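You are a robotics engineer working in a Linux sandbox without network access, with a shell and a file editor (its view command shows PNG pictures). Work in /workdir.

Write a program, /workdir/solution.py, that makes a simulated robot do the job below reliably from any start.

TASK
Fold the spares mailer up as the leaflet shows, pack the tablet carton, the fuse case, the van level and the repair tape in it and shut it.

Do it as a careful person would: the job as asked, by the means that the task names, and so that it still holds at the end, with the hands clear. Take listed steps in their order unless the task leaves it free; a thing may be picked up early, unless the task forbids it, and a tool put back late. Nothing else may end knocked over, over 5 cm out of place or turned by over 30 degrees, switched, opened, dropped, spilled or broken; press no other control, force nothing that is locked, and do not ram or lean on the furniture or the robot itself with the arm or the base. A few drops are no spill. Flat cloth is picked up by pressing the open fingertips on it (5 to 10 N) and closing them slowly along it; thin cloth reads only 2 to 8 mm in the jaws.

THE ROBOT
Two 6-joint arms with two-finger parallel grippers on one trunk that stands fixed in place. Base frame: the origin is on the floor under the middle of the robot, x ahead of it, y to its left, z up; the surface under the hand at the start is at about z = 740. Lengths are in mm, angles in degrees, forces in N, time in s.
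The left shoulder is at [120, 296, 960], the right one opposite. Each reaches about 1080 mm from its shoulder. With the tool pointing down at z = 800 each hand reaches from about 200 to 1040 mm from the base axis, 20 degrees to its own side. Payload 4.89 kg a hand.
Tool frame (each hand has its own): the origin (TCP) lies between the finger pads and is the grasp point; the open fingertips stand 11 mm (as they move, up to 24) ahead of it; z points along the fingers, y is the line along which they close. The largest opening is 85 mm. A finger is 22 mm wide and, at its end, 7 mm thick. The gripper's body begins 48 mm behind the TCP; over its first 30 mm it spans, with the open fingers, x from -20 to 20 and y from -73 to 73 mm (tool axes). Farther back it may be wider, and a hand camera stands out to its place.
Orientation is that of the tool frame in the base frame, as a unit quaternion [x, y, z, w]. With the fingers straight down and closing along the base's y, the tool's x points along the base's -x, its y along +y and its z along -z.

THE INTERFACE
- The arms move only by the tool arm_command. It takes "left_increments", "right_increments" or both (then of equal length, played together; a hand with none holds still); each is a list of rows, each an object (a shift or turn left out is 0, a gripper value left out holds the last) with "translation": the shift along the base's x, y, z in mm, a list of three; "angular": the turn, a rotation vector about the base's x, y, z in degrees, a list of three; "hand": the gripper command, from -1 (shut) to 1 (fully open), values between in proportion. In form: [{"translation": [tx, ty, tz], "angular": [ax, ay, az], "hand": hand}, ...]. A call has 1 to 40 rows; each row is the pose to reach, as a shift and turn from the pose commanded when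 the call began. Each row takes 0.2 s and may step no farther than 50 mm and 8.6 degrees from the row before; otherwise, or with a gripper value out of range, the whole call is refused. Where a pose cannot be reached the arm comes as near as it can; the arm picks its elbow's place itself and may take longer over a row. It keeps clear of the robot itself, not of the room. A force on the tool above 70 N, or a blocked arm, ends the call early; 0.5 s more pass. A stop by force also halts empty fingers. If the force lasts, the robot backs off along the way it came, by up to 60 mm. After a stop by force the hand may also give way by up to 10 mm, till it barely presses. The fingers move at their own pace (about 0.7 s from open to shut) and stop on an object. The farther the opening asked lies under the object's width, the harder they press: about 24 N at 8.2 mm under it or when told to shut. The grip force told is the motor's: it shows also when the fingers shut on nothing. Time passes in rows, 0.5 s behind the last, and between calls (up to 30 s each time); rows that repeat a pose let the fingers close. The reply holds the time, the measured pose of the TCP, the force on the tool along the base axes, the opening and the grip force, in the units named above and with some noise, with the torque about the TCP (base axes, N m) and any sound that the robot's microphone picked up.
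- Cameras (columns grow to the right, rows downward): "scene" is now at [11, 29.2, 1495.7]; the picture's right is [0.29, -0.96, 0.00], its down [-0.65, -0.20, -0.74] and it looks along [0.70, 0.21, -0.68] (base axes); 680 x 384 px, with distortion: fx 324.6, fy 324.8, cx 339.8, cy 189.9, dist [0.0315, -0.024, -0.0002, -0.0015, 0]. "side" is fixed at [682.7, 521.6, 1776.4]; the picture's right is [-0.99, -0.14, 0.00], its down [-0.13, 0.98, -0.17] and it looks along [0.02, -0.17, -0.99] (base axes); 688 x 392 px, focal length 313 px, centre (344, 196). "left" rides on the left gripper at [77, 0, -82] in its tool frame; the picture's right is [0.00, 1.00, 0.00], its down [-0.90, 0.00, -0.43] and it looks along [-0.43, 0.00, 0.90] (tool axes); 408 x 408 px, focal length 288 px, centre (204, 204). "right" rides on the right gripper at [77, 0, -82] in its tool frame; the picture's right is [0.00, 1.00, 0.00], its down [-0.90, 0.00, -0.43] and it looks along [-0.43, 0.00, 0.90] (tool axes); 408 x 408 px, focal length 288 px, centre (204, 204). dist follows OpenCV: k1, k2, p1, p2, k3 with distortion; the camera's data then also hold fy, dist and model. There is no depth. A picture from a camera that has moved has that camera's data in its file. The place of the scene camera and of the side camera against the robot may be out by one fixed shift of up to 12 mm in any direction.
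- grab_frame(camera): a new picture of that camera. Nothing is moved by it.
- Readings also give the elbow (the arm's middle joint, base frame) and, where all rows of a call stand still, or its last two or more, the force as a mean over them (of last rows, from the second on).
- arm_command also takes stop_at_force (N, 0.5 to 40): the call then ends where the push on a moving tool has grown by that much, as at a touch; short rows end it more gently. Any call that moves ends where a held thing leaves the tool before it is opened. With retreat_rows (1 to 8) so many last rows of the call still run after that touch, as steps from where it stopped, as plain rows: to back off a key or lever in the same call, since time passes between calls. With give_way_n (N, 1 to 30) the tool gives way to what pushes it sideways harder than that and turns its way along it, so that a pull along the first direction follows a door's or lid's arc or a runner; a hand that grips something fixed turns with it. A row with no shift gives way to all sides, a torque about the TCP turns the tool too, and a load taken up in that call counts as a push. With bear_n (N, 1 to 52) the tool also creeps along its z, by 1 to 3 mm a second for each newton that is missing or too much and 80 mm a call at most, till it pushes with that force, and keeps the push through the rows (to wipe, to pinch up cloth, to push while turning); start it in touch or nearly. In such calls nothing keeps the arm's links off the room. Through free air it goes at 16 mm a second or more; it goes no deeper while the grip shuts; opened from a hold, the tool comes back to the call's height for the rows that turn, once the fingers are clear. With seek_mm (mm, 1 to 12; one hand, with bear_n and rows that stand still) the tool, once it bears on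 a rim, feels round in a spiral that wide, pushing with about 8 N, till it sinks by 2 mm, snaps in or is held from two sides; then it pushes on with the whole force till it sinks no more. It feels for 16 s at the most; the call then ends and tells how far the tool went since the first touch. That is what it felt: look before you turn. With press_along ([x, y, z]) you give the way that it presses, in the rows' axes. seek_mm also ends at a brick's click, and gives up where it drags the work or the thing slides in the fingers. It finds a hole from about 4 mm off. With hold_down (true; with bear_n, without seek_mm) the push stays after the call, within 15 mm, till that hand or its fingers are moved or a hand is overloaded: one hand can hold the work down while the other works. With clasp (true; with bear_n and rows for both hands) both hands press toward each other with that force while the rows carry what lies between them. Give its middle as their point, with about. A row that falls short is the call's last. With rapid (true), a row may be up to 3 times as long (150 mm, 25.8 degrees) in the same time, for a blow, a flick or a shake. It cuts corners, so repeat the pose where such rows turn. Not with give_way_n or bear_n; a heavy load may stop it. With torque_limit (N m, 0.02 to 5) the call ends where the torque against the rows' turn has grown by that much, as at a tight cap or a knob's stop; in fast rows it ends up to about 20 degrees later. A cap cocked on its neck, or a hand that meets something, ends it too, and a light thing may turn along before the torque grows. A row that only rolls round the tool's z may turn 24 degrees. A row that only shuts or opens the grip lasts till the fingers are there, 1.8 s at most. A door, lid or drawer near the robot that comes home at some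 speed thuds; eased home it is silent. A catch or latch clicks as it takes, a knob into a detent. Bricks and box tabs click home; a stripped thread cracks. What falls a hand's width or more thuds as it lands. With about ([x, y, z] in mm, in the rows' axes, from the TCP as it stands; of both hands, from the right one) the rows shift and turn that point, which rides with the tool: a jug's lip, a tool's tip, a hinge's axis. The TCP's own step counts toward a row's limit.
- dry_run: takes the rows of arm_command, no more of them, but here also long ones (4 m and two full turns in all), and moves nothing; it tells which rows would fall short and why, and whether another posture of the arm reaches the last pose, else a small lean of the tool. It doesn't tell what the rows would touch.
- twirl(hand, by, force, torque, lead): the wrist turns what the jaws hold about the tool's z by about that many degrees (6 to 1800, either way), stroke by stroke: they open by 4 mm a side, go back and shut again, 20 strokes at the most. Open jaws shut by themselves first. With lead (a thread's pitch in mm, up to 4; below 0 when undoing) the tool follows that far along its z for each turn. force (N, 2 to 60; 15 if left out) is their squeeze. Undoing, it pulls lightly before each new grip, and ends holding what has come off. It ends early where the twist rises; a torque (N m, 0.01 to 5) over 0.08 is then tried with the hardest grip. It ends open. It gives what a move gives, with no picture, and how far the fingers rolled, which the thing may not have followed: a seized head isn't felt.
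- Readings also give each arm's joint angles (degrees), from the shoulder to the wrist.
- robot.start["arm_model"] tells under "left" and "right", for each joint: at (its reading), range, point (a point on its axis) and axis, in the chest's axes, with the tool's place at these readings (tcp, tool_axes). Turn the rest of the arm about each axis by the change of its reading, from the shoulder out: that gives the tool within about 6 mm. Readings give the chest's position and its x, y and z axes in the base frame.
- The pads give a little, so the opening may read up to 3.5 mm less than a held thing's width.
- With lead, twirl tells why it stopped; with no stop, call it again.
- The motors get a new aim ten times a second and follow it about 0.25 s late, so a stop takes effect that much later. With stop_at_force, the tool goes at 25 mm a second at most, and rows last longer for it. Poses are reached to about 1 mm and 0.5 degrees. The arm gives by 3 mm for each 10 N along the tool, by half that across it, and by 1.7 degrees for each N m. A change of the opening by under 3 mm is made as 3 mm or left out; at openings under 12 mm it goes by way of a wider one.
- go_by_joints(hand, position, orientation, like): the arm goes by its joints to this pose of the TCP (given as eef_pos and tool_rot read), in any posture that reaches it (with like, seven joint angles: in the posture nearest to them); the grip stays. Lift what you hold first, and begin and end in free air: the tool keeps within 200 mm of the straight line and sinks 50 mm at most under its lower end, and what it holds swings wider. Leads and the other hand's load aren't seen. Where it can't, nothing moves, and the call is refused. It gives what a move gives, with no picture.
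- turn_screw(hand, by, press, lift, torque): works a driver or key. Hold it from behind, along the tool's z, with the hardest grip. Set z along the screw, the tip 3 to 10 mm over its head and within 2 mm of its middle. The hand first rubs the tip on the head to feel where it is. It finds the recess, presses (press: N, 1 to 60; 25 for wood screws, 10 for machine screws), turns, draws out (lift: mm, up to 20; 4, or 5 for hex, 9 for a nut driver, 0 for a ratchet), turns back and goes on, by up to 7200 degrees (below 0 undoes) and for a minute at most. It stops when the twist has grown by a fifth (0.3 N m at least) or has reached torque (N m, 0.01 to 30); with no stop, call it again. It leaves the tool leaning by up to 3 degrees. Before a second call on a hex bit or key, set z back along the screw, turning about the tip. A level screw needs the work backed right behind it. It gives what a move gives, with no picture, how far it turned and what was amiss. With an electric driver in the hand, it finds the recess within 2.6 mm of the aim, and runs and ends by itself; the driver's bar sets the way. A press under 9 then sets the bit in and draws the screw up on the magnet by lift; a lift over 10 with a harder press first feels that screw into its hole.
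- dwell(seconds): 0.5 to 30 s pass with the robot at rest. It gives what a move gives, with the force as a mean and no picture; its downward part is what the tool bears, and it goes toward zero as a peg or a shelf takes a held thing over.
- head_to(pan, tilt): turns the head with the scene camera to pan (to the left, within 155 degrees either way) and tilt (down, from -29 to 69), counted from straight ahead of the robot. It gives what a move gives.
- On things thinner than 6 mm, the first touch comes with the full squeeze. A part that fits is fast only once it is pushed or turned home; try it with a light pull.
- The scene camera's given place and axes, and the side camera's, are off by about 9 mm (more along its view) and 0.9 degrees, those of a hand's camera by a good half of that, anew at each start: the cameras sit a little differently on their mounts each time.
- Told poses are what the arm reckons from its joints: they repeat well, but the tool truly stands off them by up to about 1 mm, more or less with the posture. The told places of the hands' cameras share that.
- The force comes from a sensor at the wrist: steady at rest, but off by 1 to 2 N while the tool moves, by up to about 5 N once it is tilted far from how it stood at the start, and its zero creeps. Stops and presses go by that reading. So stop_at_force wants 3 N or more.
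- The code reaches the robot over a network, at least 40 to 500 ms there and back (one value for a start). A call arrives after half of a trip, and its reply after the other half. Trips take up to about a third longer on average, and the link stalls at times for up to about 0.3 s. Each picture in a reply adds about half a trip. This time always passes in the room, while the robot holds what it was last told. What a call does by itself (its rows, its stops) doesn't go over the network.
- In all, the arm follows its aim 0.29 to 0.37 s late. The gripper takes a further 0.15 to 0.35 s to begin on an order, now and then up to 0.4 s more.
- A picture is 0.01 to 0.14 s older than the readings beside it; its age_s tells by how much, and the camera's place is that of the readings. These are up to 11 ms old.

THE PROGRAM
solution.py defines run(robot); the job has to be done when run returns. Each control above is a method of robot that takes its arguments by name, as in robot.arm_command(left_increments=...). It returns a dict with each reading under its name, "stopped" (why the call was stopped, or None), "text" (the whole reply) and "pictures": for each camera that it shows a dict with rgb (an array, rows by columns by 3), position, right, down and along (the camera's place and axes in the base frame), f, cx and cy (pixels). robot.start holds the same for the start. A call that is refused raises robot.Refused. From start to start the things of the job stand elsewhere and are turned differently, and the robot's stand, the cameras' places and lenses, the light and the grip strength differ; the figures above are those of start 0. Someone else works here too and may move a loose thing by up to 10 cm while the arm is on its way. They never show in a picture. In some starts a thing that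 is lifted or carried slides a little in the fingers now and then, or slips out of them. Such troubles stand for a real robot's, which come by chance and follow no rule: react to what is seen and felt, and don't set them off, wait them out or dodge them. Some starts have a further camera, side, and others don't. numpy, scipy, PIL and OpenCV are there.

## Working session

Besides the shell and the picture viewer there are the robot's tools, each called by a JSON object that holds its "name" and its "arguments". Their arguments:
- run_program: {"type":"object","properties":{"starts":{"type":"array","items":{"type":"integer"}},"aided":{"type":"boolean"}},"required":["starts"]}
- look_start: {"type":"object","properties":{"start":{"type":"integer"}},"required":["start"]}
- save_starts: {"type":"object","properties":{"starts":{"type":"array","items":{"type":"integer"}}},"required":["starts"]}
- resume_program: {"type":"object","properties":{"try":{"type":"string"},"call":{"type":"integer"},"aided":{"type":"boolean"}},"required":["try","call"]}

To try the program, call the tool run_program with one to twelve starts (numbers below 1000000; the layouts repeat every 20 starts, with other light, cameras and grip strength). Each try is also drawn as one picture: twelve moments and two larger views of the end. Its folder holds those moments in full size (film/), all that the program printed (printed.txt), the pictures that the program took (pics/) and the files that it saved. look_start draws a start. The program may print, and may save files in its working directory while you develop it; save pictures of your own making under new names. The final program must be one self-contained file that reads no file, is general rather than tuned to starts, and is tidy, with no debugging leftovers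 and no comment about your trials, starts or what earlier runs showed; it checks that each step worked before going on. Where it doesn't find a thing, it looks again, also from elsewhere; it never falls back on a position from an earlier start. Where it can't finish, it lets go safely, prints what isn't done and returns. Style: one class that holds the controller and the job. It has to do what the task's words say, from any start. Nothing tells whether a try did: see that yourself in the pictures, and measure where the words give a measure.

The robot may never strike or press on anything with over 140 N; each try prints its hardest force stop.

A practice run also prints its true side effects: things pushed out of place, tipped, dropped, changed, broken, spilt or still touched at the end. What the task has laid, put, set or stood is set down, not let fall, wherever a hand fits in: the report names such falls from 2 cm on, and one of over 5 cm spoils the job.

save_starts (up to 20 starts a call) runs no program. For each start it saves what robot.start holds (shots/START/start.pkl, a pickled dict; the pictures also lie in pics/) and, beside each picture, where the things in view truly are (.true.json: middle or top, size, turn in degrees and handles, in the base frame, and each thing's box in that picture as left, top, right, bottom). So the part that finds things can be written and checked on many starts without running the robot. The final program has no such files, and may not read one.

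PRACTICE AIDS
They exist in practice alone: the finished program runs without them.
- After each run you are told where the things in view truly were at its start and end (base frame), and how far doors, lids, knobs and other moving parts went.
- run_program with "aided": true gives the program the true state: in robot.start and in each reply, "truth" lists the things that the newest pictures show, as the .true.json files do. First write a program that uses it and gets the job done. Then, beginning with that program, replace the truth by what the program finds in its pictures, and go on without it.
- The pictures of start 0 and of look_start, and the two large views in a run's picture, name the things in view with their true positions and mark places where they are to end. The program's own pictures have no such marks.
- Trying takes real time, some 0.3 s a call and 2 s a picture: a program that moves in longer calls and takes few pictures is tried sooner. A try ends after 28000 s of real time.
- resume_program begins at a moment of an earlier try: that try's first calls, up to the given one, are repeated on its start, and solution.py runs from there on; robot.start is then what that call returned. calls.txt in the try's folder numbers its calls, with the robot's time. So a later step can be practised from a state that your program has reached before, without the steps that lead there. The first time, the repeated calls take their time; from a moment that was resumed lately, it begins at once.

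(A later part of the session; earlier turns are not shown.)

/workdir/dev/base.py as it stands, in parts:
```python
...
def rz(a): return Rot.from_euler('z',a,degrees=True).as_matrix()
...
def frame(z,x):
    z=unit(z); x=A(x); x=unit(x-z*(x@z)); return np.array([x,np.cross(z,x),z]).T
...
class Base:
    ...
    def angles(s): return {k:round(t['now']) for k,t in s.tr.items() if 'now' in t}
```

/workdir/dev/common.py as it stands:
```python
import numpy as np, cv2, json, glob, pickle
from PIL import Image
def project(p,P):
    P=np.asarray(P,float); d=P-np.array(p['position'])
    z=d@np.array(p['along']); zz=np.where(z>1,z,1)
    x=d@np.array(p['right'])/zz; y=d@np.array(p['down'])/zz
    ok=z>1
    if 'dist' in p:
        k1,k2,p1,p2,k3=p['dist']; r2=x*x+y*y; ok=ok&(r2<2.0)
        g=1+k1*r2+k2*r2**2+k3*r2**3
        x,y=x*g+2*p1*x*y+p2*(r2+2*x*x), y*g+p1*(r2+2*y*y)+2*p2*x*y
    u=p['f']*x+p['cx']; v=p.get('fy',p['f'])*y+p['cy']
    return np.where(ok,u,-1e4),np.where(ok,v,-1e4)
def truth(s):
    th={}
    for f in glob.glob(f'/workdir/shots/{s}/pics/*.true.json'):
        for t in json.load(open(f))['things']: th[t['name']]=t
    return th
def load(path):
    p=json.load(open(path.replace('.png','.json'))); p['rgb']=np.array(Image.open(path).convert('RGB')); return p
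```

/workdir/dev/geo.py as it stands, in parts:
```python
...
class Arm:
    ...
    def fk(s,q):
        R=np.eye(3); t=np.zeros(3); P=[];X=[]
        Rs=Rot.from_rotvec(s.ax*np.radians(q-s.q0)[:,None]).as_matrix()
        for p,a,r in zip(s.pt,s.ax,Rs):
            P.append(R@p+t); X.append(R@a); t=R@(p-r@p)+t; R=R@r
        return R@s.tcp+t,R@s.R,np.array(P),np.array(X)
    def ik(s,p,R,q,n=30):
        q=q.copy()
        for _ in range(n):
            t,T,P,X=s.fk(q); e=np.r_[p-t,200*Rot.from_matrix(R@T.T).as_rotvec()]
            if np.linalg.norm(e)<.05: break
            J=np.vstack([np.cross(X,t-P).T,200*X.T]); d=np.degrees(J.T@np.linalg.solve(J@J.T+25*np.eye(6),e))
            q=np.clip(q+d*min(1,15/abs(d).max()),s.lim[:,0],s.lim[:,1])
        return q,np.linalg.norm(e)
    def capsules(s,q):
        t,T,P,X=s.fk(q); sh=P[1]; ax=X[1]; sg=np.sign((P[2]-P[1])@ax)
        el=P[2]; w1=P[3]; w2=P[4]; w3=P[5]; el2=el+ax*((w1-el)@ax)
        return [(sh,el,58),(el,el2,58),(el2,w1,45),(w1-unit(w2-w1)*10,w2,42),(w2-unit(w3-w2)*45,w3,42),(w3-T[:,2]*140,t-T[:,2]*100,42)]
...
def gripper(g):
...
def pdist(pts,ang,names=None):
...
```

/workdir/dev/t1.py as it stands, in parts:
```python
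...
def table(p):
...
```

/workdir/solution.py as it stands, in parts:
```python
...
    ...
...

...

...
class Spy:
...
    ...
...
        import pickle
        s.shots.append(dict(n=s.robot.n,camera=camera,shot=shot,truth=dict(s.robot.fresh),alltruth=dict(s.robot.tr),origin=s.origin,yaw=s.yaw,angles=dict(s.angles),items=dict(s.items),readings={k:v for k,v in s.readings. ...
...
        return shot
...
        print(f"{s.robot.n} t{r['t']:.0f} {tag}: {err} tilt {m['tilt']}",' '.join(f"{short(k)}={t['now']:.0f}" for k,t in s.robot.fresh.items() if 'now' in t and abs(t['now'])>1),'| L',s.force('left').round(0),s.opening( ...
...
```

{"name": "run_program", "arguments": {"starts": [14], "aided": true}}

```text
start 14: the program ran to its end; ended at 34 s after 22 calls; force stops 0; side effects: none; picture: runs/012_start14/film.png
truly, at the start (base frame, mm): spares mailer middle [834.0, 398.0, 741.0], turned 124.0 degrees; tablet carton middle [951.0, 621.0, 749.0], turned -82.0 degrees; spares mailer inside top [831.0, 396.0, 743.0], turned 124.0 degrees; fuse case middle [1100.0, 469.0, 749.0], turned 57.0 degrees; van level middle [649.0, 77.0, 748.0], turned -46.0 degrees; repair tape middle [755.0, 73.0, 749.0], turned -153.0 degrees; spares mailer right inner wall middle [727.0, 557.0, 741.0], turned to -0.0 degrees (shut 90.0, open 0.0); spares mailer right lid wing middle [632.0, 392.0, 741.0], turned to 0.0 degrees (shut 90.0, open 0.0); spares mailer right back ear middle [697.0, 450.0, 741.0], turned to 0.0 degrees (shut 90.0, open 0.0); spares mailer right wall top middle [744.0, 530.0, 741.0], turned to -0.0 degrees (shut 90.0, open 0.0); spares mailer right outer wall middle [763.0, 504.0, 741.0], turned to -0.0 degrees (shut 90.0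, open 0.0); spares mailer right front ear middle [837.0, 545.0, 741.0], turned to -0.0 degrees (shut 90.0, open 0.0); spares mailer lid middle [694.0, 303.0, 741.0], turned to -0.0 degrees (shut 90.0, open 0.0); spares mailer back wall middle [763.0, 350.0, 741.0], turned to -0.0 degrees (shut 90.0, open 0.0); spares mailer tuck flap middle [628.0, 258.0, 741.0], turned to -0.0 degrees (shut 90.0, open 0.0)
truly, at the end (base frame, mm): spares mailer middle [736.0, 403.0, 742.0], turned 152.0 degrees; tablet carton middle [951.0, 621.0, 749.0], turned -82.0 degrees; spares mailer inside top [734.0, 399.0, 743.0], turned 152.0 degrees; fuse case middle [1100.0, 469.0, 749.0], turned 57.0 degrees; van level middle [649.0, 77.0, 748.0], turned -46.0 degrees; repair tape middle [755.0, 73.0, 749.0], turned -153.0 degrees; spares mailer front wall middle [776.0, 478.0, 742.0], turned to 0.2 degrees (shut 90.0, open 0.0); spares mailer back wall middle [696.0, 327.0, 742.0], turned to -0.0 degrees (shut 90.0, open 0.0); spares mailer right outer wall middle [624.0, 462.0, 741.0], turned to -0.0 degrees (shut 90.0, open 0.0); spares mailer left outer wall middle [849.0, 343.0, 742.0], turned to 0.0 degrees (shut 90.0, open 0.0); spares mailer right front ear middle [670.0, 533.0, 742.0], turned to 0.0 degrees (shut 90.0, open 0.0); spares mailer right back ear middle [591.0, 385.0, 742.0], turned to 0.3 degrees (shut 90.0, open 0.0); spares mailer left front ear middle [881.0, 421.0, 742.0], turned to 0.1 degrees (shut 90.0, open 0.0); spares mailer left back ear middle [803.0, 272.0, 742.0], turned to 0.5 degrees (shut 90.0, open 0.0); spares mailer right wall top middle [595.0, 478.0, 741.0], turned to -0.0 degrees (shut 90.0, open 0.0); spares mailer left wall top middle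 [877.0, 328.0, 742.0], turned to 0.4 degrees (shut 90.0, open 0.0)
truly, parts that move: spares mailer right inner wall turns from 90 (shut) to 0 (open) degrees: -0 at the start, -0 to -0 on the way, -0 at the end; spares mailer right lid wing turns from 90 (shut) to 0 (open) degrees: 0 at the start, 0 to 0.3 on the way, 0.3 at the end; spares mailer right back ear turns from 90 (shut) to 0 (open) degrees: 0 at the start, 0 to 0.3 on the way, 0.3 at the end; spares mailer right wall top turns from 90 (shut) to 0 (open) degrees: -0 at the start, -0 to -0 on the way, -0 at the end; spares mailer right outer wall turns from 90 (shut) to 0 (open) degrees: -0 at the start, -0 to 0.5 on the way, -0 at the end; spares mailer right front ear turns from 90 (shut) to 0 (open) degrees: -0 at the start, -0 to -0 on the way, 0 at the end; spares mailer lid turns from 90 (shut) to 0 (open) degrees: -0 at the start, -0 to -0 on the way, 0 at the end; spares mailer back wall turns from 90 (shut) to 0 (open) degrees: -0 at the start, -0 to -0 on the way, -0 at the end
above [1100.0, 469.0, 749.0] 57.0 tcp [1094.3  468.9  789.5] F [-0.2  0.6  0.7] 7.5
pressed [1100.0, 469.0, 749.0] 57.0 tcp [1094.5  468.9  787.6] F [0.2 0.5 1.2] 8.8
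dragged [1100.0, 469.0, 749.0] 57.0 tcp [1054.2  467.1  783.6] F [0.1 0.6 0.6] 10.2
dragged plain [1100.0, 469.0, 749.0] 57.0 tcp [1014.6  494.8  784.1] F [0.4 0.4 0.8] 11.3
pressed [834.0, 398.0, 741.0] 124.0 tcp [817.3 386.7 753.4] F [-4.  -0.1 13.7] 16.7
turned [834.0, 398.0, 741.0] 124.0 tcp [818.8 386.6 752.9] F [ 1.4 -0.1  8.2] 18.4
turned and shifted [806.0, 401.0, 741.0] 130.0 tcp [769.7 386.3 751. ] F [ 3.9 -0.4  7.6] 20.1
STOPPED stopped in row 3 (left hand): the held thing left the tool; the commanded pose is now the measured one
shifted plain [806.0, 410.0, 741.0] 130.0 tcp [768.9 410.1 753.8] F [-1.   1.   4.3] 21.3
pressed [806.0, 410.0, 741.0] 130.0 tcp [887.9 311.7 753.5] F [-4.5  0.1 13. ] 26.2
turned [793.0, 399.0, 741.0] 137.0 tcp [889.7 311.4 753.3] F [ 1.6  0.1 11.4] 27.8
turned and shifted [740.0, 381.0, 741.0] 150.0 tcp [839.8 311.7 751.5] F [3.6 0.7 7.8] 29.5
STOPPED stopped in row 3 (left hand): the held thing left the tool; the commanded pose is now the measured one
shifted plain [736.0, 403.0, 742.0] 152.0 tcp [839.3 348.9 753.6] F [ 0.  -0.6  1.7] 31.2
```

```bash
cd /workdir/dev; cat > head.py <<'E'
"""Folds a card mailer, packs four spares in it and shuts it, with two arms.

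Lengths are in mm and angles in degrees.  The mailer's own frame lies on the table under the
middle of its base: x to the right, y toward the lid, z up.  `side` is +1 for its right and -1
for its left; at the place of work each hand serves its own side.
"""
import re
from collections import namedtuple

import cv2
import numpy as np
from scipy import ndimage
from scipy.spatial import cKDTree
from scipy.spatial.transform import Rotation

TABLE = 740.0
CARD = 3.0
UP = np.array([0.0, 0.0, 1.0])
HAND = {1: "right", -1: "left"}
ARM_AXIS = {"left": np.array([60.0, 420.0]), "right": np.array([60.0, -420.0])}
OPEN, SHUT = 85.0, 0.0
FAST, BRISK, SLOW = 46.0, 24.0, 10.0

# Things to pack: length, width and height.
ITEMS = {
    "tablet carton": (78.0, 46.0, 19.0),
    "fuse case": (62.0, 44.0, 18.0),
    "van level": (56.0, 44.0, 16.0),
    "repair tape": (54.0, 54.0, 19.0),
}

# A pose of the TCP, with the opening of the jaws and the length of a row on the way there.
Pose = namedtuple("Pose", "p R gap pace", defaults=(None, FAST))


def vec(*values):
    return np.array(values, float)


def unit(v):
    return np.asarray(v, float) / np.linalg.norm(v)


def sind(angle):
    return np.sin(np.radians(angle))


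def cosd(angle):
    return np.cos(np.radians(angle))


def wrap(angle, period=360.0):
    return (angle + period / 2) % period - period / 2


def bearing(v):
    return np.degrees(np.arctan2(v[1], v[0]))


def heading(angle):
    return vec(cosd(angle), sind(angle), 0)


def turn(axis, angle):
    return Rotation.from_rotvec(unit(axis) * np.radians(angle)).as_matrix()


def axes(z, x):
    """The tool orientation with this z axis and an x axis as near as can be to `x`."""
    z = unit(z)
    x = unit(np.asarray(x, float) - z * np.dot(x, z))
    return np.column_stack([x, np.cross(z, x), z])


def finger_length(gap):
    """How far the fingertips stand ahead of the TCP at this opening."""
    return 24.3 - 13.3 * (gap / OPEN) ** 2.1


def shifted(pose, by, **changes):
    return pose._replace(p=pose.p + by, **changes)


def swung(pose, pivot, axis, angle, **changes):
    rotation = turn(axis, angle)
    return pose._replace(p=pivot + rotation @ (pose.p - pivot), R=rotation @ pose.R, **changes)


def die_cut():
    """The blank's panels: parent, a point on the hinge, the outward direction and the outline."""
    def both(half):
        return half + [(-x, y) for x, y in reversed(half)]

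    panels = {
        "base": (None, (0, 0), (0, 0), both([(98.2, -56.5), (98.2, 56.5)])),
        "front": ("base", (0, -56.5), (0, -1), both([(95, -56.5), (95, -114.5)])),
        "back": ("base", (0, 56.5), (0, 1), both([(95, 56.5), (95, 114.8)])),
        "lid": ("back", (0, 114.8), (0, 1), both([(87, 114.8), (87, 224.2)])),
        "tuck": ("lid", (0, 224.2), (0, 1), both([(84, 224.2), (84, 255), (78, 270), (64, 276)])),
    }
    ear = [(95, 59.5), (145, 59.5), (145, 100), (122, 113), (95, 113)]
    wing = [(87, 118), (103, 123), (118, 138), (135, 166), (135, 206), (87, 218)]
    for side, hand in HAND.items():
        for name, parent, outline in (
            ("front ear", "front", [(x, -y) for x, y in ear]),
            ("back ear", "back", ear),
            ("outer wall", "base", [(98.2, -58), (156.3, -58), (156.3, 58), (98.2, 58)]),
            ("wall top", hand + " outer wall", [(156.3, -55), (163.1, -55), (163.1, 55), (156.3, 55)]),
            ("inner wall", hand + " wall top", [(163.1, -54), (220, -52), (220, 52), (163.1, 54)]),
            ("wing", "lid", wing),
        ):
            panels[f"{hand} {name}"] = (parent, (side * outline[0][0], 0), (side, 0),
                                        [(side * x, y) for x, y in outline])
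    return panels


PANELS = die_cut()
BLANK = np.array([(*(a + (b - a) * t), 0) for *_, outline in PANELS.values()
                  for a, b in zip(np.array(outline), np.roll(outline, -1, 0)) for t in (0, 0.33, 0.67)])


class MailerJob:
    def __init__(self, robot):
        self.robot = robot
        self.readings = robot.start
        self.aim = {}
        for hand in HAND.values():
            self.aim[hand] = Pose(*self.measured(hand), min(OPEN, self.opening(hand)))
        self.origin, self.yaw = None, None
        self.angles = dict.fromkeys(PANELS, 0.0)
        self.items = {}

E
cat > motion.py <<'E'
    # ------------------------------------------------------------------ moving the arms

    def measured(self, hand):
        return (np.array(self.readings[hand + "_eef_pos"], float),
                Rotation.from_quat(self.readings[hand + "_tool_rot"]).as_matrix())

    def opening(self, hand):
        return self.readings[hand + "_grip_width"]

    def force(self, hand):
        return np.array(self.readings[hand + "_wrist_force"], float)

    def rows(self, hand, path):
        """Cuts a path into rows that the arm accepts."""
        last, rows = self.aim[hand], []
        for pose in path:
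            spin = Rotation.from_matrix(pose.R @ last.R.T).as_rotvec()
            roll = abs(spin @ last.R[:, 2]) > 0.9999 * np.linalg.norm(spin)
            still = np.linalg.norm(pose.p - last.p) < 0.01
            most = 22.0 if roll and still and pose.pace == FAST else min(8.3, pose.pace / 2.5)
            count = max(np.linalg.norm(pose.p - last.p) / pose.pace, np.degrees(np.linalg.norm(spin)) / most)
            count = max(1, int(np.ceil(count - 1e-6)))
            gap = last.gap if pose.gap is None else pose.gap
            for t in np.arange(1, count + 1) / count:
                rows.append(Pose(last.p + (pose.p - last.p) * t,
                                 Rotation.from_rotvec(spin * t).as_matrix() @ last.R, gap))
            last = rows[-1]
        return rows

    def increments(self, hand, rows):
        start = self.aim[hand]
        return [{"translation": (row.p - start.p).round(3).tolist(),
                 "angular": Rotation.from_matrix(row.R @ start.R.T).as_rotvec(degrees=True).round(4).tolist(),
                 "hand": float(np.clip(2 * row.gap / OPEN - 1, -1, 1))} for row in rows]

    def move(self, paths, **options):
        """Plays one path for each hand named, together.  Returns why they were stopped, if so."""
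        todo = {hand: self.rows(hand, path) for hand, path in paths.items()}
        while any(todo.values()):
            count = min(40, max(map(len, todo.values())))
            batch = {hand: (rows + rows[-1:] * 40)[:count] for hand, rows in todo.items() if rows}
            self.readings = self.robot.arm_command(
                **{hand + "_increments": self.increments(hand, rows) for hand, rows in batch.items()}, **options)
            stop = self.readings["stopped"]
            for hand, rows in batch.items():
                self.aim[hand] = rows[-1]
                todo[hand] = todo[hand][count:]
            if stop:
                row = re.search(r"row (\d+)", stop)
                row = min(int(row.group(1)), count) if row else count
                for hand, rows in batch.items():
                    self.aim[hand] = Pose(*self.measured(hand), rows[row - 1].gap)
                if "left the tool" not in stop:
                    return stop
                todo = {hand: self.rows(hand, rows[row - 1:] + todo[hand]) for hand, rows in batch.items()}
            elif "bear_n" in options:
                for hand in batch:
                    self.aim[hand] = Pose(*self.measured(hand), self.aim[hand].gap)
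        return None

    def go(self, hand, *path, **options):
        return self.move({hand: path}, **options)

    def jaws(self, hand, gap):
        self.go(hand, self.aim[hand]._replace(gap=gap))

    def raised(self, hand, height, **changes):
        """The hand's present aim, moved straight up until it is this high over the table."""
        pose = self.aim[hand]
        return shifted(pose, UP * max(0.0, TABLE + height - pose.p[2]), **{"pace": FAST, **changes})

    def touch_down(self, hand, depth, force=4.0):
        """Lowers the hand by at most `depth` until it meets something.  Tells whether it did."""
        return bool(self.go(hand, shifted(self.aim[hand], -UP * depth, pace=4.0), stop_at_force=force))

    def press(self, hand, force):
        """Bears down with a hand that is all but in touch, and keeps that up."""
        for _ in range(3):
            self.go(hand, *[self.aim[hand]] * 3, bear_n=force, hold_down=True, press_along=[0, 0, -1])
            if self.force(hand)[2] > 0.6 * force:
                return
        raise RuntimeError("the mailer could not be held down")

    # ------------------------------------------------------------------ poses on the mailer

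    def world(self, *point):
        return self.origin + turn(UP, self.yaw) @ vec(*point)

    def along(self, *direction):
        return turn(UP, self.yaw) @ vec(*direction)

    def tip(self, point, z, x, gap=SHUT, pace=FAST):
        """The pose that has the shut fingertips at a point of the mailer's frame."""
        rotation = turn(UP, self.yaw) @ axes(z, x)
        return Pose(self.world(*point) - rotation[:, 2] * finger_length(SHUT), rotation, gap, pace)

    def leaning(self, side, point, lean, gap=SHUT, pace=FAST, x=(0, -1, 0)):
        """As `tip`, with the hand leaning out toward its own side."""
        return self.tip(point, (-side * sind(lean), 0, -cosd(lean)), x, gap, pace)

    def lookout(self, side, gap=SHUT):
        """Where a hand waits, clear of the mailer and with its camera on it."""
        return self.leaning(side, (side * 110, -60, 195), 20, gap)

    def hold_down(self, side, x, y, lean):
        """The way down to a spot where the shut fingers can press the card on the table."""
        spot = vec(side * x, y, CARD + 5)
        return [self.leaning(side, spot + (side * 50, 0, 110), lean),
                self.leaning(side, spot + (0, 0, 25), lean),
                self.leaning(side, spot + (0, 0, 2), lean, pace=SLOW)]

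E
cat > fold.py <<'E'
    # ------------------------------------------------------------------ bringing the blank into reach

    def inside_table(self, points):
        """How far points lie inside the table's outline."""
        local = (np.atleast_2d(points)[:, :2] - self.corner[:2]) @ np.array([self.edge[:2], self.inward[:2]]).T
        return np.minimum(local.min(1), self.depth - local[:, 1])

    def clearance(self, points, but=None):
        """The least distance from points to the leaflet and to the things that lie about."""
        points = np.atleast_2d(points)[:, :2]
        gaps = [self.fixtures.query(points)[0].min()]
        for name, (centre, _) in self.items.items():
            if name != but:
                reach = np.hypot(*ITEMS[name][:2]) / 2
                gaps.append(np.linalg.norm(points - centre[:2], axis=1).min() - reach)
        return min(gaps)

    def choose_workplace(self):
        """A place that both hands reach, with table under the mailer and room from the leaflet."""
        facing = turn(UP, -90)
        borne = np.array([(x, y, 0) for x, y in ((98, -57), (-98, -57), (140, -15), (-140, -15))]) @ facing.T
        swept = np.vstack([BLANK, [(x, y, 0) for x in (250, 320) for y in (-40, 40)]]) @ facing.T

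        def cost(place):
            return (np.linalg.norm((place - vec(520, 0, TABLE)) * (1.5, 1, 1))
                    + 5 * max(0, 40 - self.inside_table(place + borne).min())
                    + 5 * max(0, 50 - self.fixtures.query((place + swept)[:, :2])[0].min()))

        return min((vec(x, y, TABLE) for x in range(440, 601, 10) for y in range(-100, 121, 10)), key=cost)

    def route(self, grip, origin, yaw):
        """Places for the blank, held at `grip`, on the clearest of a few ways to a new place."""
        start, end = self.world(*grip), origin + turn(UP, yaw) @ grip
        swing = wrap(yaw - self.yaw)
        t = np.linspace(0, 1, 13)[1:]
        ways = [[(start + (end - start) * a - self.inward * bow * np.sin(np.pi * a), self.yaw + swing * b)
                 for a, b in zip(t ** (1 / lag), t ** lag)] for bow in (0, 25) for lag in (1, 1.4, 0.7, 2, 0.5)]

        def room(way):
            return min(40, min(self.clearance(p + (BLANK - grip) @ turn(UP, a).T) for p, a in way))

        return max(ways, key=room)

    def carry(self, hand, grip, origin, yaw, lift):
        """Draws the blank over the table by the part that the hand holds."""
        held, start = self.aim[hand], self.world(*grip)
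        path = [shifted(held, UP * lift, pace=SLOW)]
        for point, angle in self.route(grip, origin, yaw):
            path.append(shifted(swung(held, start, UP, angle - self.yaw), point - start + UP * lift, pace=35.0))
        self.origin, self.yaw = origin, yaw
        self.go(hand, *path, path[-1])

    def slide_out(self, hinge):
        """Slides the blank until this point of a crease lies just beyond the table's edge."""
        for _ in range(5):
            excess = (self.world(*hinge) - self.corner) @ self.inward + 10
            if -25 < excess < 12:
                return
            spot = Pose(self.world(0, 30, CARD + finger_length(SHUT)), axes(-UP, (-1, 0, 0)), SHUT)
            self.go("left", shifted(spot, UP * 90), shifted(spot, UP * 25), shifted(spot, UP * 5, pace=SLOW))
            self.touch_down("left", 14)
            end = shifted(self.aim["left"], -self.inward * 1.1 * excess, pace=SLOW)
            self.go("left", self.aim["left"], end, end, bear_n=8, press_along=[0, 0, -1])
            self.origin = self.origin - self.inward * excess
            self.go("left", shifted(self.aim["left"], UP * 15, pace=SLOW), self.overlook(self.world(0, 20, 0)))
            self.locate("left")
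        raise RuntimeError("the blank would not slide to the table's edge")

    def overlook(self, point, height=250.0, azimuth=180.0, gap=OPEN):
        """A pose with the tool straight down and the hand's camera on a point of the table."""
        out = heading(azimuth)
        return Pose(point + UP * height + out * (0.477 * (height + 82) - 77), axes(-UP, out), gap)

    def flap_pose(self, hinge, out, angle, gap, back=0.0, pace=FAST):
        """The pose of a hand that pinches a flap from its free edge, the flap raised by `angle`."""
        radial = vec(*out) * cosd(angle) + UP * sind(angle)
        return self.tip(vec(*hinge) + radial * (24 + back), -radial, np.cross(UP, out), gap, pace)

    def pinch_overhang(self, hinge, out):
        """Takes hold of a flap that stands out over the table's edge."""
        clear = self.flap_pose(hinge, out, 30, OPEN, back=70)
        self.go("left", shifted(clear, UP * 130), clear, clear, self.flap_pose(hinge, out, 30, OPEN, pace=15.0))
        self.jaws("left", SHUT)

    def raise_front_wall(self):
        hinge, out = vec(-35, -56.5, 2), (0, -1, 0)
        self.slide_out(hinge)
        self.pinch_overhang(hinge, out)
        arc = [self.flap_pose(hinge + UP * 2, out, angle, SHUT) for angle in np.linspace(38, 141, 14)]
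        self.go("left", *arc, *arc[-1:] * 18,
                *[self.flap_pose(hinge + UP * 2, out, angle, SHUT) for angle in np.linspace(133, 90, 7)])
        self.angles["front"] = 90.0
        self.note("front folded")
        self.carry("left", hinge, self.workplace, -90.0, 12)

    # ------------------------------------------------------------------ folding

    def behind_tuck(self, side, angle, away=0.0, pace=FAST):
        """The fingertips behind the tuck flap's side, with back wall and lid raised by `angle`."""
        radial, under = vec(0, cosd(angle), sind(angle)), vec(0, sind(angle), -cosd(angle))
        point = vec(side * (66 + away), 56.5, 1.5) + 184 * radial + (26 - 11 * sind(min(angle, 90))) * under
        return self.leaning(side, point, 55, pace=pace, x=(-side, 0, 0))

    def raise_back_wall(self):
        """The left hand, which holds the front wall, tips the blank so the right can get under it."""
        hinge = vec(-35, -56.5, 2)
        down = self.flap_pose(hinge, (0, -1, 0), 90, SHUT, pace=SLOW)
        tipped = swung(shifted(down, UP * 10), self.world(-220, 0, 0), self.along(0, -1, 0), 15, pace=BRISK)
        under = self.behind_tuck(1, 11.5, pace=SLOW)
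        beside = self.behind_tuck(1, 11.5, away=55)
        self.move({"left": [tipped], "right": [shifted(beside, UP * 130), shifted(beside, UP * 25),
                                               beside._replace(pace=SLOW), beside]})
        self.note("tipped", "right")
        self.go("right", under, self.behind_tuck(1, 14, pace=SLOW))
        self.note("under", "right")
        self.go("left", down._replace(pace=BRISK), down, down._replace(gap=36.0), down._replace(gap=36.0),
                shifted(down, UP * 70, gap=36.0, pace=BRISK), *self.hold_down(-1, 45, -20, 35))
        self.press("left", 20)
        self.note("held", "right")
        arc = [self.behind_tuck(1, angle) for angle in np.linspace(18, 102, 13)]
        self.go("right", *arc, arc[-1], *[self.behind_tuck(1, angle) for angle in np.linspace(90, 35, 6)],
                self.behind_tuck(1, 35, away=90), self.leaning(1, (240, 120, 200), 40, x=(-1, -1, 0)), self.lookout(1))
        self.angles.update(back=52.0, front=84.0)
        self.locate("right")
        self.move({"right": self.hold_down(1, 135, -15, 45),
                   "left": [self.raised("left", 45, pace=SLOW), self.leaning(-1, (-100, -20, 130), 35),
                            self.leaning(-1, (-240, 120, 200), 40, x=(1, -1, 0)), self.behind_tuck(-1, 25, away=90)]})
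        self.press("right", 25)
        arc = [self.behind_tuck(-1, angle) for angle in np.linspace(25, 144, 16)]
        self.go("left", arc[0]._replace(pace=BRISK), *arc, *arc[-1:] * 14)
        self.note("back pressed", "right")
        self.go("left", *[self.behind_tuck(-1, angle) for angle in np.linspace(134, 62, 8)],
                self.behind_tuck(-1, 62, away=110), self.leaning(-1, (-240, 20, 200), 35, x=(1, -1, 0)), self.lookout(-1))
        self.angles["back"] = 80.0
        self.locate("left")

    def ear_path(self, side, end):
        """Sweeps the front (`end` -1) or back (+1) ear well past square, so that it stays in."""
        def at(angle, height=14.0, pace=BRISK):
            x = 95 + 35 * cosd(angle) + 6.5 * sind(max(angle, 0))
            y = 56.5 - 35 * sind(angle) + 12.5 * cosd(angle)
            return self.leaning(side, (side * x, end * y, height), 45, pace=pace)

        start = self.leaning(side, (side * 130, end * 92, 14), 45, pace=BRISK)
        outside = shifted(start, self.along(side * 45, 0, 30), pace=FAST)
        sweep = [at(angle) for angle in np.linspace(0, 156, 11)]
        return [shifted(outside, UP * 60), outside, start, start, *sweep, *sweep[-1:] * 8,
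                self.leaning(side, (side * 80, 0, 14), 45, pace=BRISK),
                self.leaning(side, (side * 150, 0, 25), 45, pace=BRISK),
                self.leaning(side, (side * 180, 0, 90), 45)]

    def fold_ears(self, side):
        hand = HAND[side]
        self.go(hand, self.leaning(side, (side * 190, 0, 130), 45), *self.ear_path(side, 1))
        self.note("back ear", hand)
        self.go(hand, *self.ear_path(side, -1), self.lookout(side))
        self.angles.update({hand + " front ear": 82.0, hand + " back ear": 82.0})
        self.locate(hand)

    def pinch_front_wall(self):
        def at(height, gap, pace=FAST):
            return self.leaning(-1, (-35 - 0.47 * (height - 22), -57.5, height), 25, gap, pace, x=(-1, 0, 0))

        self.go("left", at(120, 44.0), at(70, 44.0), at(22, 44.0, SLOW))
        self.jaws("left", SHUT)
        self.angles["front"] = 90.0

    def side_wall_path(self, side):
        """Raises a side flap from below, rolls its inner wall over and squeezes the two together."""
        path = []
        for angle in np.linspace(22, 90, 10):
            clear = np.interp(angle, (20, 45, 90), (21, 15, 9.5))
            x, z = vec(98.2, 1.5) + 102 * vec(cosd(angle), sind(angle)) + clear * vec(sind(angle), -cosd(angle))
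            path.append(self.leaning(side, (side * x, 0, z), np.interp(angle, (50, 90), (45, 30)), pace=BRISK))
        for bend in np.linspace(12, 180, 15):
            lean = np.interp(bend, (0, 50, 110, 165), (30, 18, 13, 0))
            finger = (vec(97.2, 59.6) + 6.8 * vec(-sind(bend / 2), cosd(bend / 2))
                      + 37 * vec(-sind(bend), cosd(bend))
                      + np.interp(bend, (0, 40, 130, 180), (10, 4, 4, 5)) * vec(cosd(bend), sind(bend)))
            behind = np.interp(bend, (0, 30, 90, 130, 180), (100, 114, 112, 103, 100))
            gap = np.clip((behind - finger[0]) / cosd(lean) - 3, 0, OPEN)
            x, z = (finger + (gap / 2 + 3) * vec(cosd(lean), -sind(lean))
                    - (finger_length(SHUT) - finger_length(gap)) * vec(sind(lean), cosd(lean)))
            path += [self.leaning(side, (side * x, 0, z), lean, gap, SLOW)]
        return path + [self.leaning(side, (side * 94.8, 0, 17), 0, 10.0, SLOW)]

    def roll_side_wall(self, side):
        """The other hand, which grips a wall, tips the mailer so this one gets under the flap."""
        hand, other = HAND[side], HAND[-side]
        level = self.aim[other]._replace(pace=SLOW)
        foot, angle = (220, 6.0) if side > 0 else (99, 8.3)
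        tipped = swung(level, self.world(-side * foot, 0, 0), self.along(0, -side, 0), angle)
        beside = self.leaning(side, (side * 245, 0, 11), 45, pace=SLOW)
        self.move({other: [tipped], hand: [shifted(beside, UP * 110, pace=FAST), shifted(beside, UP * 25, pace=FAST),
                                           beside, beside]})
        self.note("tipped", hand)
        self.go(hand, self.leaning(side, (side * 205, 0, 11), 45, pace=SLOW),
                self.leaning(side, (side * 202, 0, 18), 45, pace=SLOW))
        self.go(other, shifted(level, -UP * 1.5))
        self.note("under", hand, other)
        path = self.side_wall_path(side)
        for a, b in ((0, 10), (10, 14), (14, 18), (18, 22), (22, 30)):
            self.go(hand, *path[a:b])
            self.note(f"side {b}", other)
        self.jaws(hand, SHUT)
        self.angles.update({f"{hand} {part}": 90.0 for part in
                            ("outer wall", "wall top", "inner wall", "front ear", "back ear")})
        self.note("squeezed", other)

    def let_go(self, side, gap):
        hand = HAND[side]
        loose = self.aim[hand]._replace(gap=gap)
        self.jaws(hand, gap)
        self.go(hand, shifted(loose, -loose.R[:, 2] * 70, pace=BRISK), self.lookout(side, gap))

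    def fold(self):
        self.raise_front_wall()
        self.note("carried")
        self.raise_back_wall()
        self.fold_ears(-1)
        self.pinch_front_wall()
        self.note("front pinched")
        self.go("right", self.raised("right", 45, pace=SLOW))
        self.fold_ears(1)
        self.roll_side_wall(1)
        self.let_go(-1, 36.0)
        self.locate("left")
        self.roll_side_wall(-1)
        self.let_go(1, 36.0)
        self.let_go(-1, 36.0)
        self.angles["back"] = 90.0
        self.locate("right")
        self.locate("left")

E
cat > pack.py <<'E'
    # ------------------------------------------------------------------ handling the things

    def grasp_pose(self, name, hand, centre, yaw):
        """Straight down over a thing, closing across it, with the camera toward the arm's foot."""
        home = bearing(ARM_AXIS[hand] - centre[:2])
        azimuth = home if name == "repair tape" else home + wrap(yaw - home, 180)
        width = ITEMS[name][1]
        return Pose(vec(*centre[:2], TABLE + 4 + finger_length(width)), axes(-UP, heading(azimuth)), width + 28)

    def pick(self, name, hand):
        self.go(hand, self.raised(hand, 150), self.overlook(self.items[name][0], 150, bearing(ARM_AXIS[hand] - self.items[name][0][:2])))
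        self.find_item(name, hand)
        grasp = self.grasp_pose(name, hand, *self.items[name])
        self.go(hand, shifted(grasp, UP * 70), shifted(grasp, UP * 30), grasp._replace(pace=SLOW))
        self.jaws(hand, ITEMS[name][1] - 9)
        self.note("picked " + name)

    def park(self, name):
        """Sets a thing down where the blank will not pass."""
        facing = turn(UP, -90)
        busy = cKDTree(np.vstack([self.workplace + np.vstack([BLANK, [(x, 0, 0) for x in (270, 320, 370)]]) @ facing.T]
                                 + [p + BLANK @ turn(UP, a).T
                                    for p, a in self.route(vec(0, 0, 0), self.workplace, -90.0)])[:, :2])
        places = [vec(x, y, TABLE) for x in range(300, 900, 20) for y in range(-500, 0, 20)]
        places = [p for p in places if 330 < np.linalg.norm(p[:2] - ARM_AXIS["right"]) < 800
                  and self.inside_table(p)[0] > 60 and self.fixtures.query(p[:2])[0] > 110]
        place = max(places, key=lambda p: min(busy.query(p[:2])[0], 110) + min(self.clearance(p, name), 80)
                    - 0.05 * np.linalg.norm(p - self.workplace))
        self.pick(name, "right")
        held = self.aim["right"]
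        azimuth = bearing(ARM_AXIS["right"] - place[:2])
        there = Pose(vec(*place[:2], held.p[2] + 0.5), axes(-UP, heading(azimuth)), pace=SLOW)
        self.go("right", shifted(held, UP * 20, pace=SLOW), shifted(held, UP * 70),
                shifted(there, UP * 70, pace=FAST), shifted(there, UP * 20, pace=FAST), there)
        self.jaws("right", ITEMS[name][1] + 25)
        self.go("right", self.raised("right", 120))
        self.items[name] = (place, azimuth)

E
cat > see0.py <<'E'
    # ------------------------------------------------------------------ seeing

    def picture(self, camera):
        return self.robot.grab_frame(camera=camera)["pictures"][camera]

    @staticmethod
    def project(shot, points):
        """Where points show in a picture: columns, rows and depths."""
        view = (points - np.array(shot["position"])) @ np.array([shot["right"], shot["down"], shot["along"]]).T
        depth = view[..., 2]
        x, y = (np.clip(view[..., i] / np.maximum(depth, 1), -1.5, 1.5) for i in (0, 1))
        k1, k2, p1, p2, k3 = shot.get("dist", (0,) * 5)
        r2 = x * x + y * y
        gain = 1 + r2 * (k1 + r2 * (k2 + r2 * k3))
        x, y = (x * gain + 2 * p1 * x * y + p2 * (r2 + 2 * x * x), y * gain + p1 * (r2 + 2 * y * y) + 2 * p2 * x * y)
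        return shot["f"] * x + shot["cx"] - 0.5, shot.get("fy", shot["f"]) * y + shot["cy"] - 0.5, depth

    def plan_view(self, shot, xs, ys, height=0.0):
        """A picture laid out on a level grid: its points, their colours and which are in view."""
        x, y = np.meshgrid(xs, ys, indexing="ij")
        points = np.dstack([x, y, np.full(x.shape, TABLE + height)])
        u, v, depth = self.project(shot, points)
        rows, columns = shot["rgb"].shape[:2]
        colours = cv2.remap(shot["rgb"], u.astype("f4"), v.astype("f4"), cv2.INTER_LINEAR).astype("f4")
        return points, colours, (u > 1) & (v > 1) & (u < columns - 2) & (v < rows - 2) & (depth > 1)

    def find_table(self, shot):
        """Finds the table's near corner, the way its front edge runs and what stands on it."""
        points, colours, seen = self.plan_view(shot, np.arange(100, 1400, 4.0), np.arange(-800, 900, 4.0))
        colours = cv2.GaussianBlur(colours, (0, 0), 1) + 4
        centre = vec(680, 0, TABLE)
        middle = seen & (np.linalg.norm(points - centre, axis=2) < 200)
        warmth = np.log(colours[..., 0] / colours[..., 2])
        wood = seen & (warmth > 0.62 * np.median(warmth[middle])) & (colours[..., 0] > 0.3 * np.median(colours[middle, 0]))
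        labels, _ = ndimage.label(ndimage.binary_opening(wood, iterations=2))
        top = ndimage.binary_fill_holes(labels == np.bincount(labels[middle & (labels > 0)]).argmax())
        hull = cv2.fillPoly(np.zeros(top.shape, "u1"), [cv2.convexHull(np.argwhere(top)[:, ::-1].astype("i4"))], 1)
        rim = (top & ~ndimage.binary_erosion(top) & ndimage.binary_erosion(seen, iterations=3)
               & ~ndimage.binary_erosion(hull, iterations=25))

        def sides(angle):
            found = []
            for outward in (heading(angle + 90), heading(angle + 180), heading(angle - 90)):
                offsets = (points[rim] - centre) @ outward
                votes = ndimage.gaussian_filter1d(np.histogram(offsets, 500, (0, 1000))[0].astype(float), 2)
                found.append((votes.max() ** 2, 2 * votes.argmax() + 1))
            return np.array(found).T

        angle = max(np.arange(-30, 90, 0.5), key=lambda a: sides(a)[0].sum())
        front, end, back = sides(angle)[1]
        self.edge, self.inward, self.depth = heading(angle), heading(angle - 90), front + back
        self.corner = centre - self.inward * front - self.edge * end
        on_table = self.inside_table(points.reshape(-1, 3)).reshape(top.shape) > 25
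        standing = ndimage.binary_opening(on_table & seen & ~top, iterations=2)
        self.fixtures = cKDTree(np.vstack([points[standing & ~ndimage.binary_erosion(standing)][:, :2], (3000, 0)]))

    def survey(self):
        down = axes(-UP, (-1, 0, 0))
        self.move({"left": [Pose(vec(430, 620, 1030), down, OPEN)], "right": [Pose(vec(480, -450, 1030), down, OPEN)]})
        self.readings = self.robot.head_to(pan=8, tilt=47)
        shot = self.picture("scene")
        self.find_table(shot)
        self.workplace = self.choose_workplace()

E
cat > aid.py <<'E'

NAMES={'front wall':'front','back wall':'back','tuck flap':'tuck','left lid wing':'left wing','right lid wing':'right wing'}
class Spy:
    def __init__(s,robot):
        s._r=robot; s.start=robot.start; s.Refused=robot.Refused; s.tr={}; s.n=0; s.fresh={}; s.take(robot.start); s.log=[]
    def take(s,o):
        s.fresh={}
        for t in o.get('truth',[]) or []:
            n=t['name'].replace('spares mailer ',''); n=NAMES.get(n,n); s.tr[n]=t; s.fresh[n]=t
    def __getattr__(s,name):
        f=getattr(s._r,name)
        def call(**kw):
            o=f(**kw); s.take(o); s.n+=1
            if o.get('stopped'): print('   STOP',s.n,o['stopped'][:90])
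            for l in o.get('text','').split('\n'):
                if any(w in l for w in ('short','sound','click','thud','heard')): print('   TEXT',s.n,l[:200])
            return o
        return call
def short(n): return ''.join(w[0] for w in n.split()) if ' ' in n else n
class Aided(MailerJob):
    def __init__(s,robot):
        super().__init__(Spy(robot)); s.shots=[]
    def picture(s,camera):
        shot=super().picture(camera)
        import pickle
        s.shots.append(dict(n=s.robot.n,camera=camera,shot=shot,truth=dict(s.robot.fresh),alltruth=dict(s.robot.tr),origin=s.origin,yaw=s.yaw,angles=dict(s.angles),items=dict(s.items),readings={k:v for k,v in s.readings.items() if k not in('pictures','truth')}))
        if not getattr(s.robot._r,'mock',0): pickle.dump(s.shots[-1],open(f'shot_{s.robot.n:03d}_{camera}.pkl','wb'))
        return shot
    def note(s,tag,*cams):
        for c in cams: s.picture(c)
        m=s.robot.tr['spares mailer']; r=s.readings
        err='' if s.origin is None else 'off %s %.0f'%((turn(UP,-s.yaw)@(vec(*m['centre'])-s.origin)).round(0),wrap(m['yaw']-s.yaw))
        print(f"{s.robot.n} t{r['t']:.0f} {tag}: {err} tilt {m['tilt']}",' '.join(f"{short(k)}={t['now']:.0f}" for k,t in s.robot.fresh.items() if 'now' in t and abs(t['now'])>1),'| L',s.force('left').round(0),s.opening('left'),'R',s.force('right').round(0),s.opening('right'))
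    def locate(s,hand):
        s.note('locate',hand); s.settruth()
    def settruth(s):
        m=s.robot.tr['spares mailer']; s.origin=vec(*m['centre'][:2],TABLE); s.yaw=m['yaw']
    def find_item(s,name,hand):
        s.picture(hand); t=s.robot.tr[name]; s.items[name]=(vec(*t['centre'][:2],TABLE),t['yaw'])
    def survey(s):
        super().survey(); s.settruth()
        for n in ITEMS:
            t=s.robot.tr[n]; s.items[n]=(vec(*t['centre'][:2],TABLE),t['yaw'])
        print('table',s.corner,bearing(s.edge),s.depth,'work',s.workplace)
np.set_printoptions(suppress=True,precision=1)
E
cat > r1.py <<'E'
def run(robot):
    j=Aided(robot); j.survey()
    j.park('van level'); j.park('repair tape')
    j.go('right',j.raised('right',200),Pose(j.workplace+vec(60,-260,230),axes(-UP,(-1,0,0)),SHUT))
    j.go('left',j.overlook(j.world(0,40,0))); j.locate('left')
    j.fold()
E
cat > mk.sh <<'E'
#!/bin/bash
cd /workdir/dev; cat head.py motion.py see0.py pack.py fold.py aid.py "$1" > ../solution.py
E
chmod +x mk.sh
cat > mock.py <<'E'
import sys,pickle,importlib.util,numpy as np,glob,os
sys.path.insert(0,'/workdir/dev')
from geo import Arm,gripper,pdist,Rot,A,rz,unit
from common import truth
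OLD={'front ear':'fe','back ear':'be','outer wall':'out','wall top':'top','inner wall':'in','wing':'wing'}
def old(n):
    w=n.split(' ',1); return OLD[w[1]]+w[0][0].upper() if len(w)>1 else n
def segd(a,b,c,d):
    t=np.linspace(0,1,12)[:,None]; P=a+(b-a)*t; Q=c+(d-c)*t; return np.linalg.norm(P[:,None]-Q,axis=2).min()
class Mock:
    mock=1
    class Refused(Exception): pass
    def __init__(s,n,verbose=1):
        s.start=pickle.load(open(f'/workdir/shots/{n}/start.pkl','rb')); s.T=truth(n); s.start['truth']=list(s.T.values()); s.v=verbose
        s.arm={h:Arm(h,s.start) for h in('left','right')}; s.q={h:a.q0.copy() for h,a in s.arm.items()}
        s.cmd={h:a.fk(a.q0)[:2] for h,a in s.arm.items()}; s.g={h:85. for h in s.arm}; s.t=0; s.job=None; s.n=0; s.F={h:0 for h in s.arm}; s.bad=[]
    def state(s,stopped=None):
        o={'t':s.t,'stopped':stopped,'text':'','pictures':{}}; j=s.job
        for h in s.arm:
            p,R=s.cmd[h]; o[h+'_eef_pos']=list(p); o[h+'_tool_rot']=list(Rot.from_matrix(R).as_quat()); o[h+'_grip_width']=round(max(s.g[h],2.5),1); o[h+'_wrist_force']=[0,0,s.F[h]]; o[h+'_grasp_force']=20
            q=s.q[h]; o[h+'_joint angles']=[q[0],q[1],0,*q[2:]]
        if j is not None and j.origin is not None:
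            s.T['spares mailer']=dict(s.T['spares mailer'],centre=list(j.origin),yaw=j.yaw)
            for n,(c,y) in j.items.items(): s.T[n]=dict(s.T[n],centre=list(c),yaw=y)
        o['truth']=[t for t in s.T.values() if 'now' not in t]
        return o
    def arm_command(s,left_increments=None,right_increments=None,**kw):
        s.n+=1; inc={h:r for h,r in(('left',left_increments),('right',right_increments)) if r}; N=len(next(iter(inc.values()))); assert N<=40 and all(len(r)==N for r in inc.values())
        base=dict(s.cmd); msg={}; touch={}; stop=None
        f=sys._getframe(); names=[]
        while f:
            if f.f_code.co_filename.endswith('solution.py') and f.f_code.co_name not in('call','move','go','run','jaws'): names.append(f'{f.f_code.co_name}:{f.f_lineno}')
            f=f.f_back
        if 'stop_at_force' in kw: N=max(1,N//2); stop=f'stopped in row {N}: touch'
        def worst(k,v,i):
            if k not in msg or v<msg[k][0]: msg[k]=(round(float(v),1),i)
        for i in range(N):
            for h,r in inc.items():
                p=base[h][0]+r[i]['translation']; R=Rot.from_rotvec(r[i]['angular'],degrees=True).as_matrix()@base[h][1]
                dp=np.linalg.norm(p-s.cmd[h][0]); rv=Rot.from_matrix(R@s.cmd[h][1].T).as_rotvec(degrees=True); da=np.linalg.norm(rv)
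                assert dp<=50 and (da<=8.6 or (da<=24 and dp<.1 and abs(rv@R[:,2])>.999*da)),(dp,da,names)
                q,e=s.arm[h].ik(p,R,s.q[h]); dq=abs(q-s.q[h]).max(); s.q[h]=q; s.cmd[h]=(p,R); s.g[h]=(r[i]['hand']+1)*42.5; s.F[h]=kw.get('bear_n',0)
                if e>1: worst(h+' IK',-e,i)
                if dq>25: worst(h+' jump',-dq,i)
                m=np.minimum(q-s.arm[h].lim[:,0],s.arm[h].lim[:,1]-q)
                if m.min()<6: worst(f'{h} limit{m.argmin()}',m.min(),i)
                if abs(np.sin(np.radians(q[4])))<.25: worst(h+' sing',abs(np.sin(np.radians(q[4])))*57,i)
                H=gripper(s.g[h])@R.T+p; j=s.job
                if j is not None and hasattr(j,'corner'):
                    low=H[H[:,2]<746]
                    if len(low):
                        low=low[j.inside_table(low)>-10]
                        if len(low) and low[:,2].min()<742: worst(h+' table',low[:,2].min()-740,i)
                    if s.v>1 and j.origin is not None:
                        L=(H-j.origin)@rz(j.yaw); L=L[(L[:,2]<235)&(abs(L[:,0])<235)&(L[:,1]>-130)&(L[:,1]<290)]
                        if len(L):
                            for k,d in pdist(L,{old(k):v for k,v in j.angles.items()}).items():
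                                if d<4: touch.setdefault(h[0]+':'+k,[]).append(i)
            C={h:s.arm[h].capsules(s.q[h]) for h in s.arm}
            d=min(segd(a,b,c,e)-r1-r2 for a,b,r1 in C['left'][2:] for c,e,r2 in C['right'][2:])
            if d<25: worst('arms',d,i)
            if np.linalg.norm(s.cmd['left'][0]-s.cmd['right'][0])<320:
                from scipy.spatial import cKDTree
                Hs=[gripper(s.g[h])[::5]@s.cmd[h][1].T+s.cmd[h][0] for h in s.arm]; d=cKDTree(Hs[0]).query(Hs[1],distance_upper_bound=30)[0].min()
                if d<25: worst('hands',d,i)
            for h in s.arm:
                for a,b,r in C[h][2:5]:
                    z=min(a[2],b[2])-r-740
                    if z<30: worst(h+' wristlow',z,i)
                    if min(a[0],b[0])-r<170 and min(abs(a[1]),abs(b[1]))<250: worst(h+' trunk',min(a[0],b[0])-r,i)
        s.t+=N*.2+.9
        if msg: s.bad.append((names[:2],msg))
        if s.v and (msg or touch): print('      call',s.n,N,names[:2],msg,{k:(v[0],v[-1]) for k,v in touch.items()})
        return s.state(stop)
    def grab_frame(s,camera):
        s.t+=.4; o=s.state(); return {'pictures':{camera:s.start['pictures'][camera]},'truth':o['truth'],'text':''}
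    def head_to(s,**k): s.t+=1.5; return s.state()
    def dwell(s,seconds): s.t+=seconds+.4; return s.state()
def load():
    sp=importlib.util.spec_from_file_location('solution','/workdir/solution.py'); m=importlib.util.module_from_spec(sp); sp.loader.exec_module(m); return m
if __name__=='__main__':
    m=load(); v=int(sys.argv[1]); init=m.Aided.__init__
    def hook(j,robot): init(j,robot); robot.job=j
    m.Aided.__init__=hook
    if v<3: m.Aided.note=lambda *a,**k:None
    for n in sys.argv[2:]:
        r=Mock(int(n),v); print('== start',n); m.run(r); print('calls',r.n,'t',round(r.t))
E
./mk.sh r1.py; time python3 mock.py 2 17
```

```text
== start 17
      call 1 11 ['survey:302', 'survey:620'] {'right trunk': (109.1, 1)} {}
table [220.4  56.6 740. ] 45.0 816.0 work [510.  20. 740.]
      call 2 12 ['pick:318', 'park:336'] {'right trunk': (168.9, 9)} {}
      call 17 2 ['touch_down:206', 'slide_out:406'] {'left table': (1.1, 1)} {'l:base': (0, 1)}
   STOP 21 stopped in row 2: touch
      call 18 13 ['slide_out:408', 'raise_front_wall:432'] {'left table': (1.1, 12)} {'l:base': (0, 10), 'l:front': (8, 12)}
      call 21 1 ['pinch_overhang:428', 'raise_front_wall:433'] {} {'l:front': (0, 0)}
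      call 23 24 ['carry:396', 'raise_front_wall:439'] {'left trunk': (161.8, 21)} {'l:front': (21, 23)}
      call 24 20 ['raise_back_wall:456', 'fold:564'] {} {'l:front': (0, 0)}
      call 25 7 ['raise_back_wall:459', 'fold:564'] {} {'r:tuck': (4, 5)}
      call 26 27 ['raise_back_wall:461', 'fold:564'] {'left trunk': (112.1, 10)} {'l:front': (0, 3), 'l:base': (26, 26)}
      call 27 3 ['press:211', 'raise_back_wall:463'] {} {'l:base': (0, 2)}
      call 29 17 ['raise_back_wall:470', 'fold:564'] {} {'r:outR': (9, 16)}
      call 30 3 ['press:211', 'raise_back_wall:473'] {} {'r:outR': (0, 2)}
      call 31 34 ['raise_back_wall:475', 'fold:564'] {} {'l:tuck': (7, 8)}
      call 32 24 ['raise_back_wall:477', 'fold:564'] {} {'l:tuck': (7, 7)}
      call 33 39 ['fold_ears:499', 'fold:565'] {} {'l:beL': (13, 15)}
      call 34 39 ['fold_ears:501', 'fold:565'] {} {'l:feL': (9, 12)}
      call 36 1 ['pinch_front_wall:510', 'fold:566'] {} {'l:front': (0, 0)}
      call 38 38 ['fold_ears:499', 'fold:569'] {} {'r:beR': (12, 14)}
      call 39 39 ['fold_ears:501', 'fold:569'] {} {'r:feR': (9, 12)}
      call 40 10 ['roll_side_wall:539', 'fold:570'] {} {'l:front': (0, 9)}
      call 41 5 ['roll_side_wall:542', 'fold:570'] {} {'r:inR': (2, 3)}
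      call 42 3 ['roll_side_wall:544', 'fold:570'] {} {'l:front': (0, 2)}
      call 46 4 ['roll_side_wall:548', 'fold:570'] {} {'r:feR': (1, 3), 'r:beR': (1, 3)}
      call 47 4 ['roll_side_wall:548', 'fold:570'] {} {'r:feR': (0, 3), 'r:beR': (0, 3)}
      call 48 1 ['roll_side_wall:550', 'fold:570'] {} {'r:feR': (0, 0), 'r:beR': (0, 0)}
      call 51 10 ['roll_side_wall:539', 'fold:573'] {} {'r:feR': (0, 9), 'r:beR': (0, 9), 'r:outR': (0, 9), 'r:topR': (0, 9), 'r:inR': (0, 9)}
      call 52 5 ['roll_side_wall:542', 'fold:573'] {} {'l:inL': (2, 3)}
      call 53 3 ['roll_side_wall:544', 'fold:573'] {} {'r:feR': (0, 2), 'r:beR': (0, 2), 'r:outR': (0, 2), 'r:topR': (0, 2), 'r:inR': (0, 2)}
      call 57 4 ['roll_side_wall:548', 'fold:573'] {} {'l:feL': (1, 3), 'l:beL': (1, 3)}
      call 58 4 ['roll_side_wall:548', 'fold:573'] {} {'l:feL': (0, 3), 'l:beL': (0, 3)}
      call 59 1 ['roll_side_wall:550', 'fold:573'] {} {'l:feL': (0, 0), 'l:beL': (0, 0)}
      call 61 6 ['let_go:559', 'fold:574'] {'right trunk': (158.1, 2)} {}
calls 63 t 198
real	0m7.680s
user	0m7.304s
sys	0m0.210s
```

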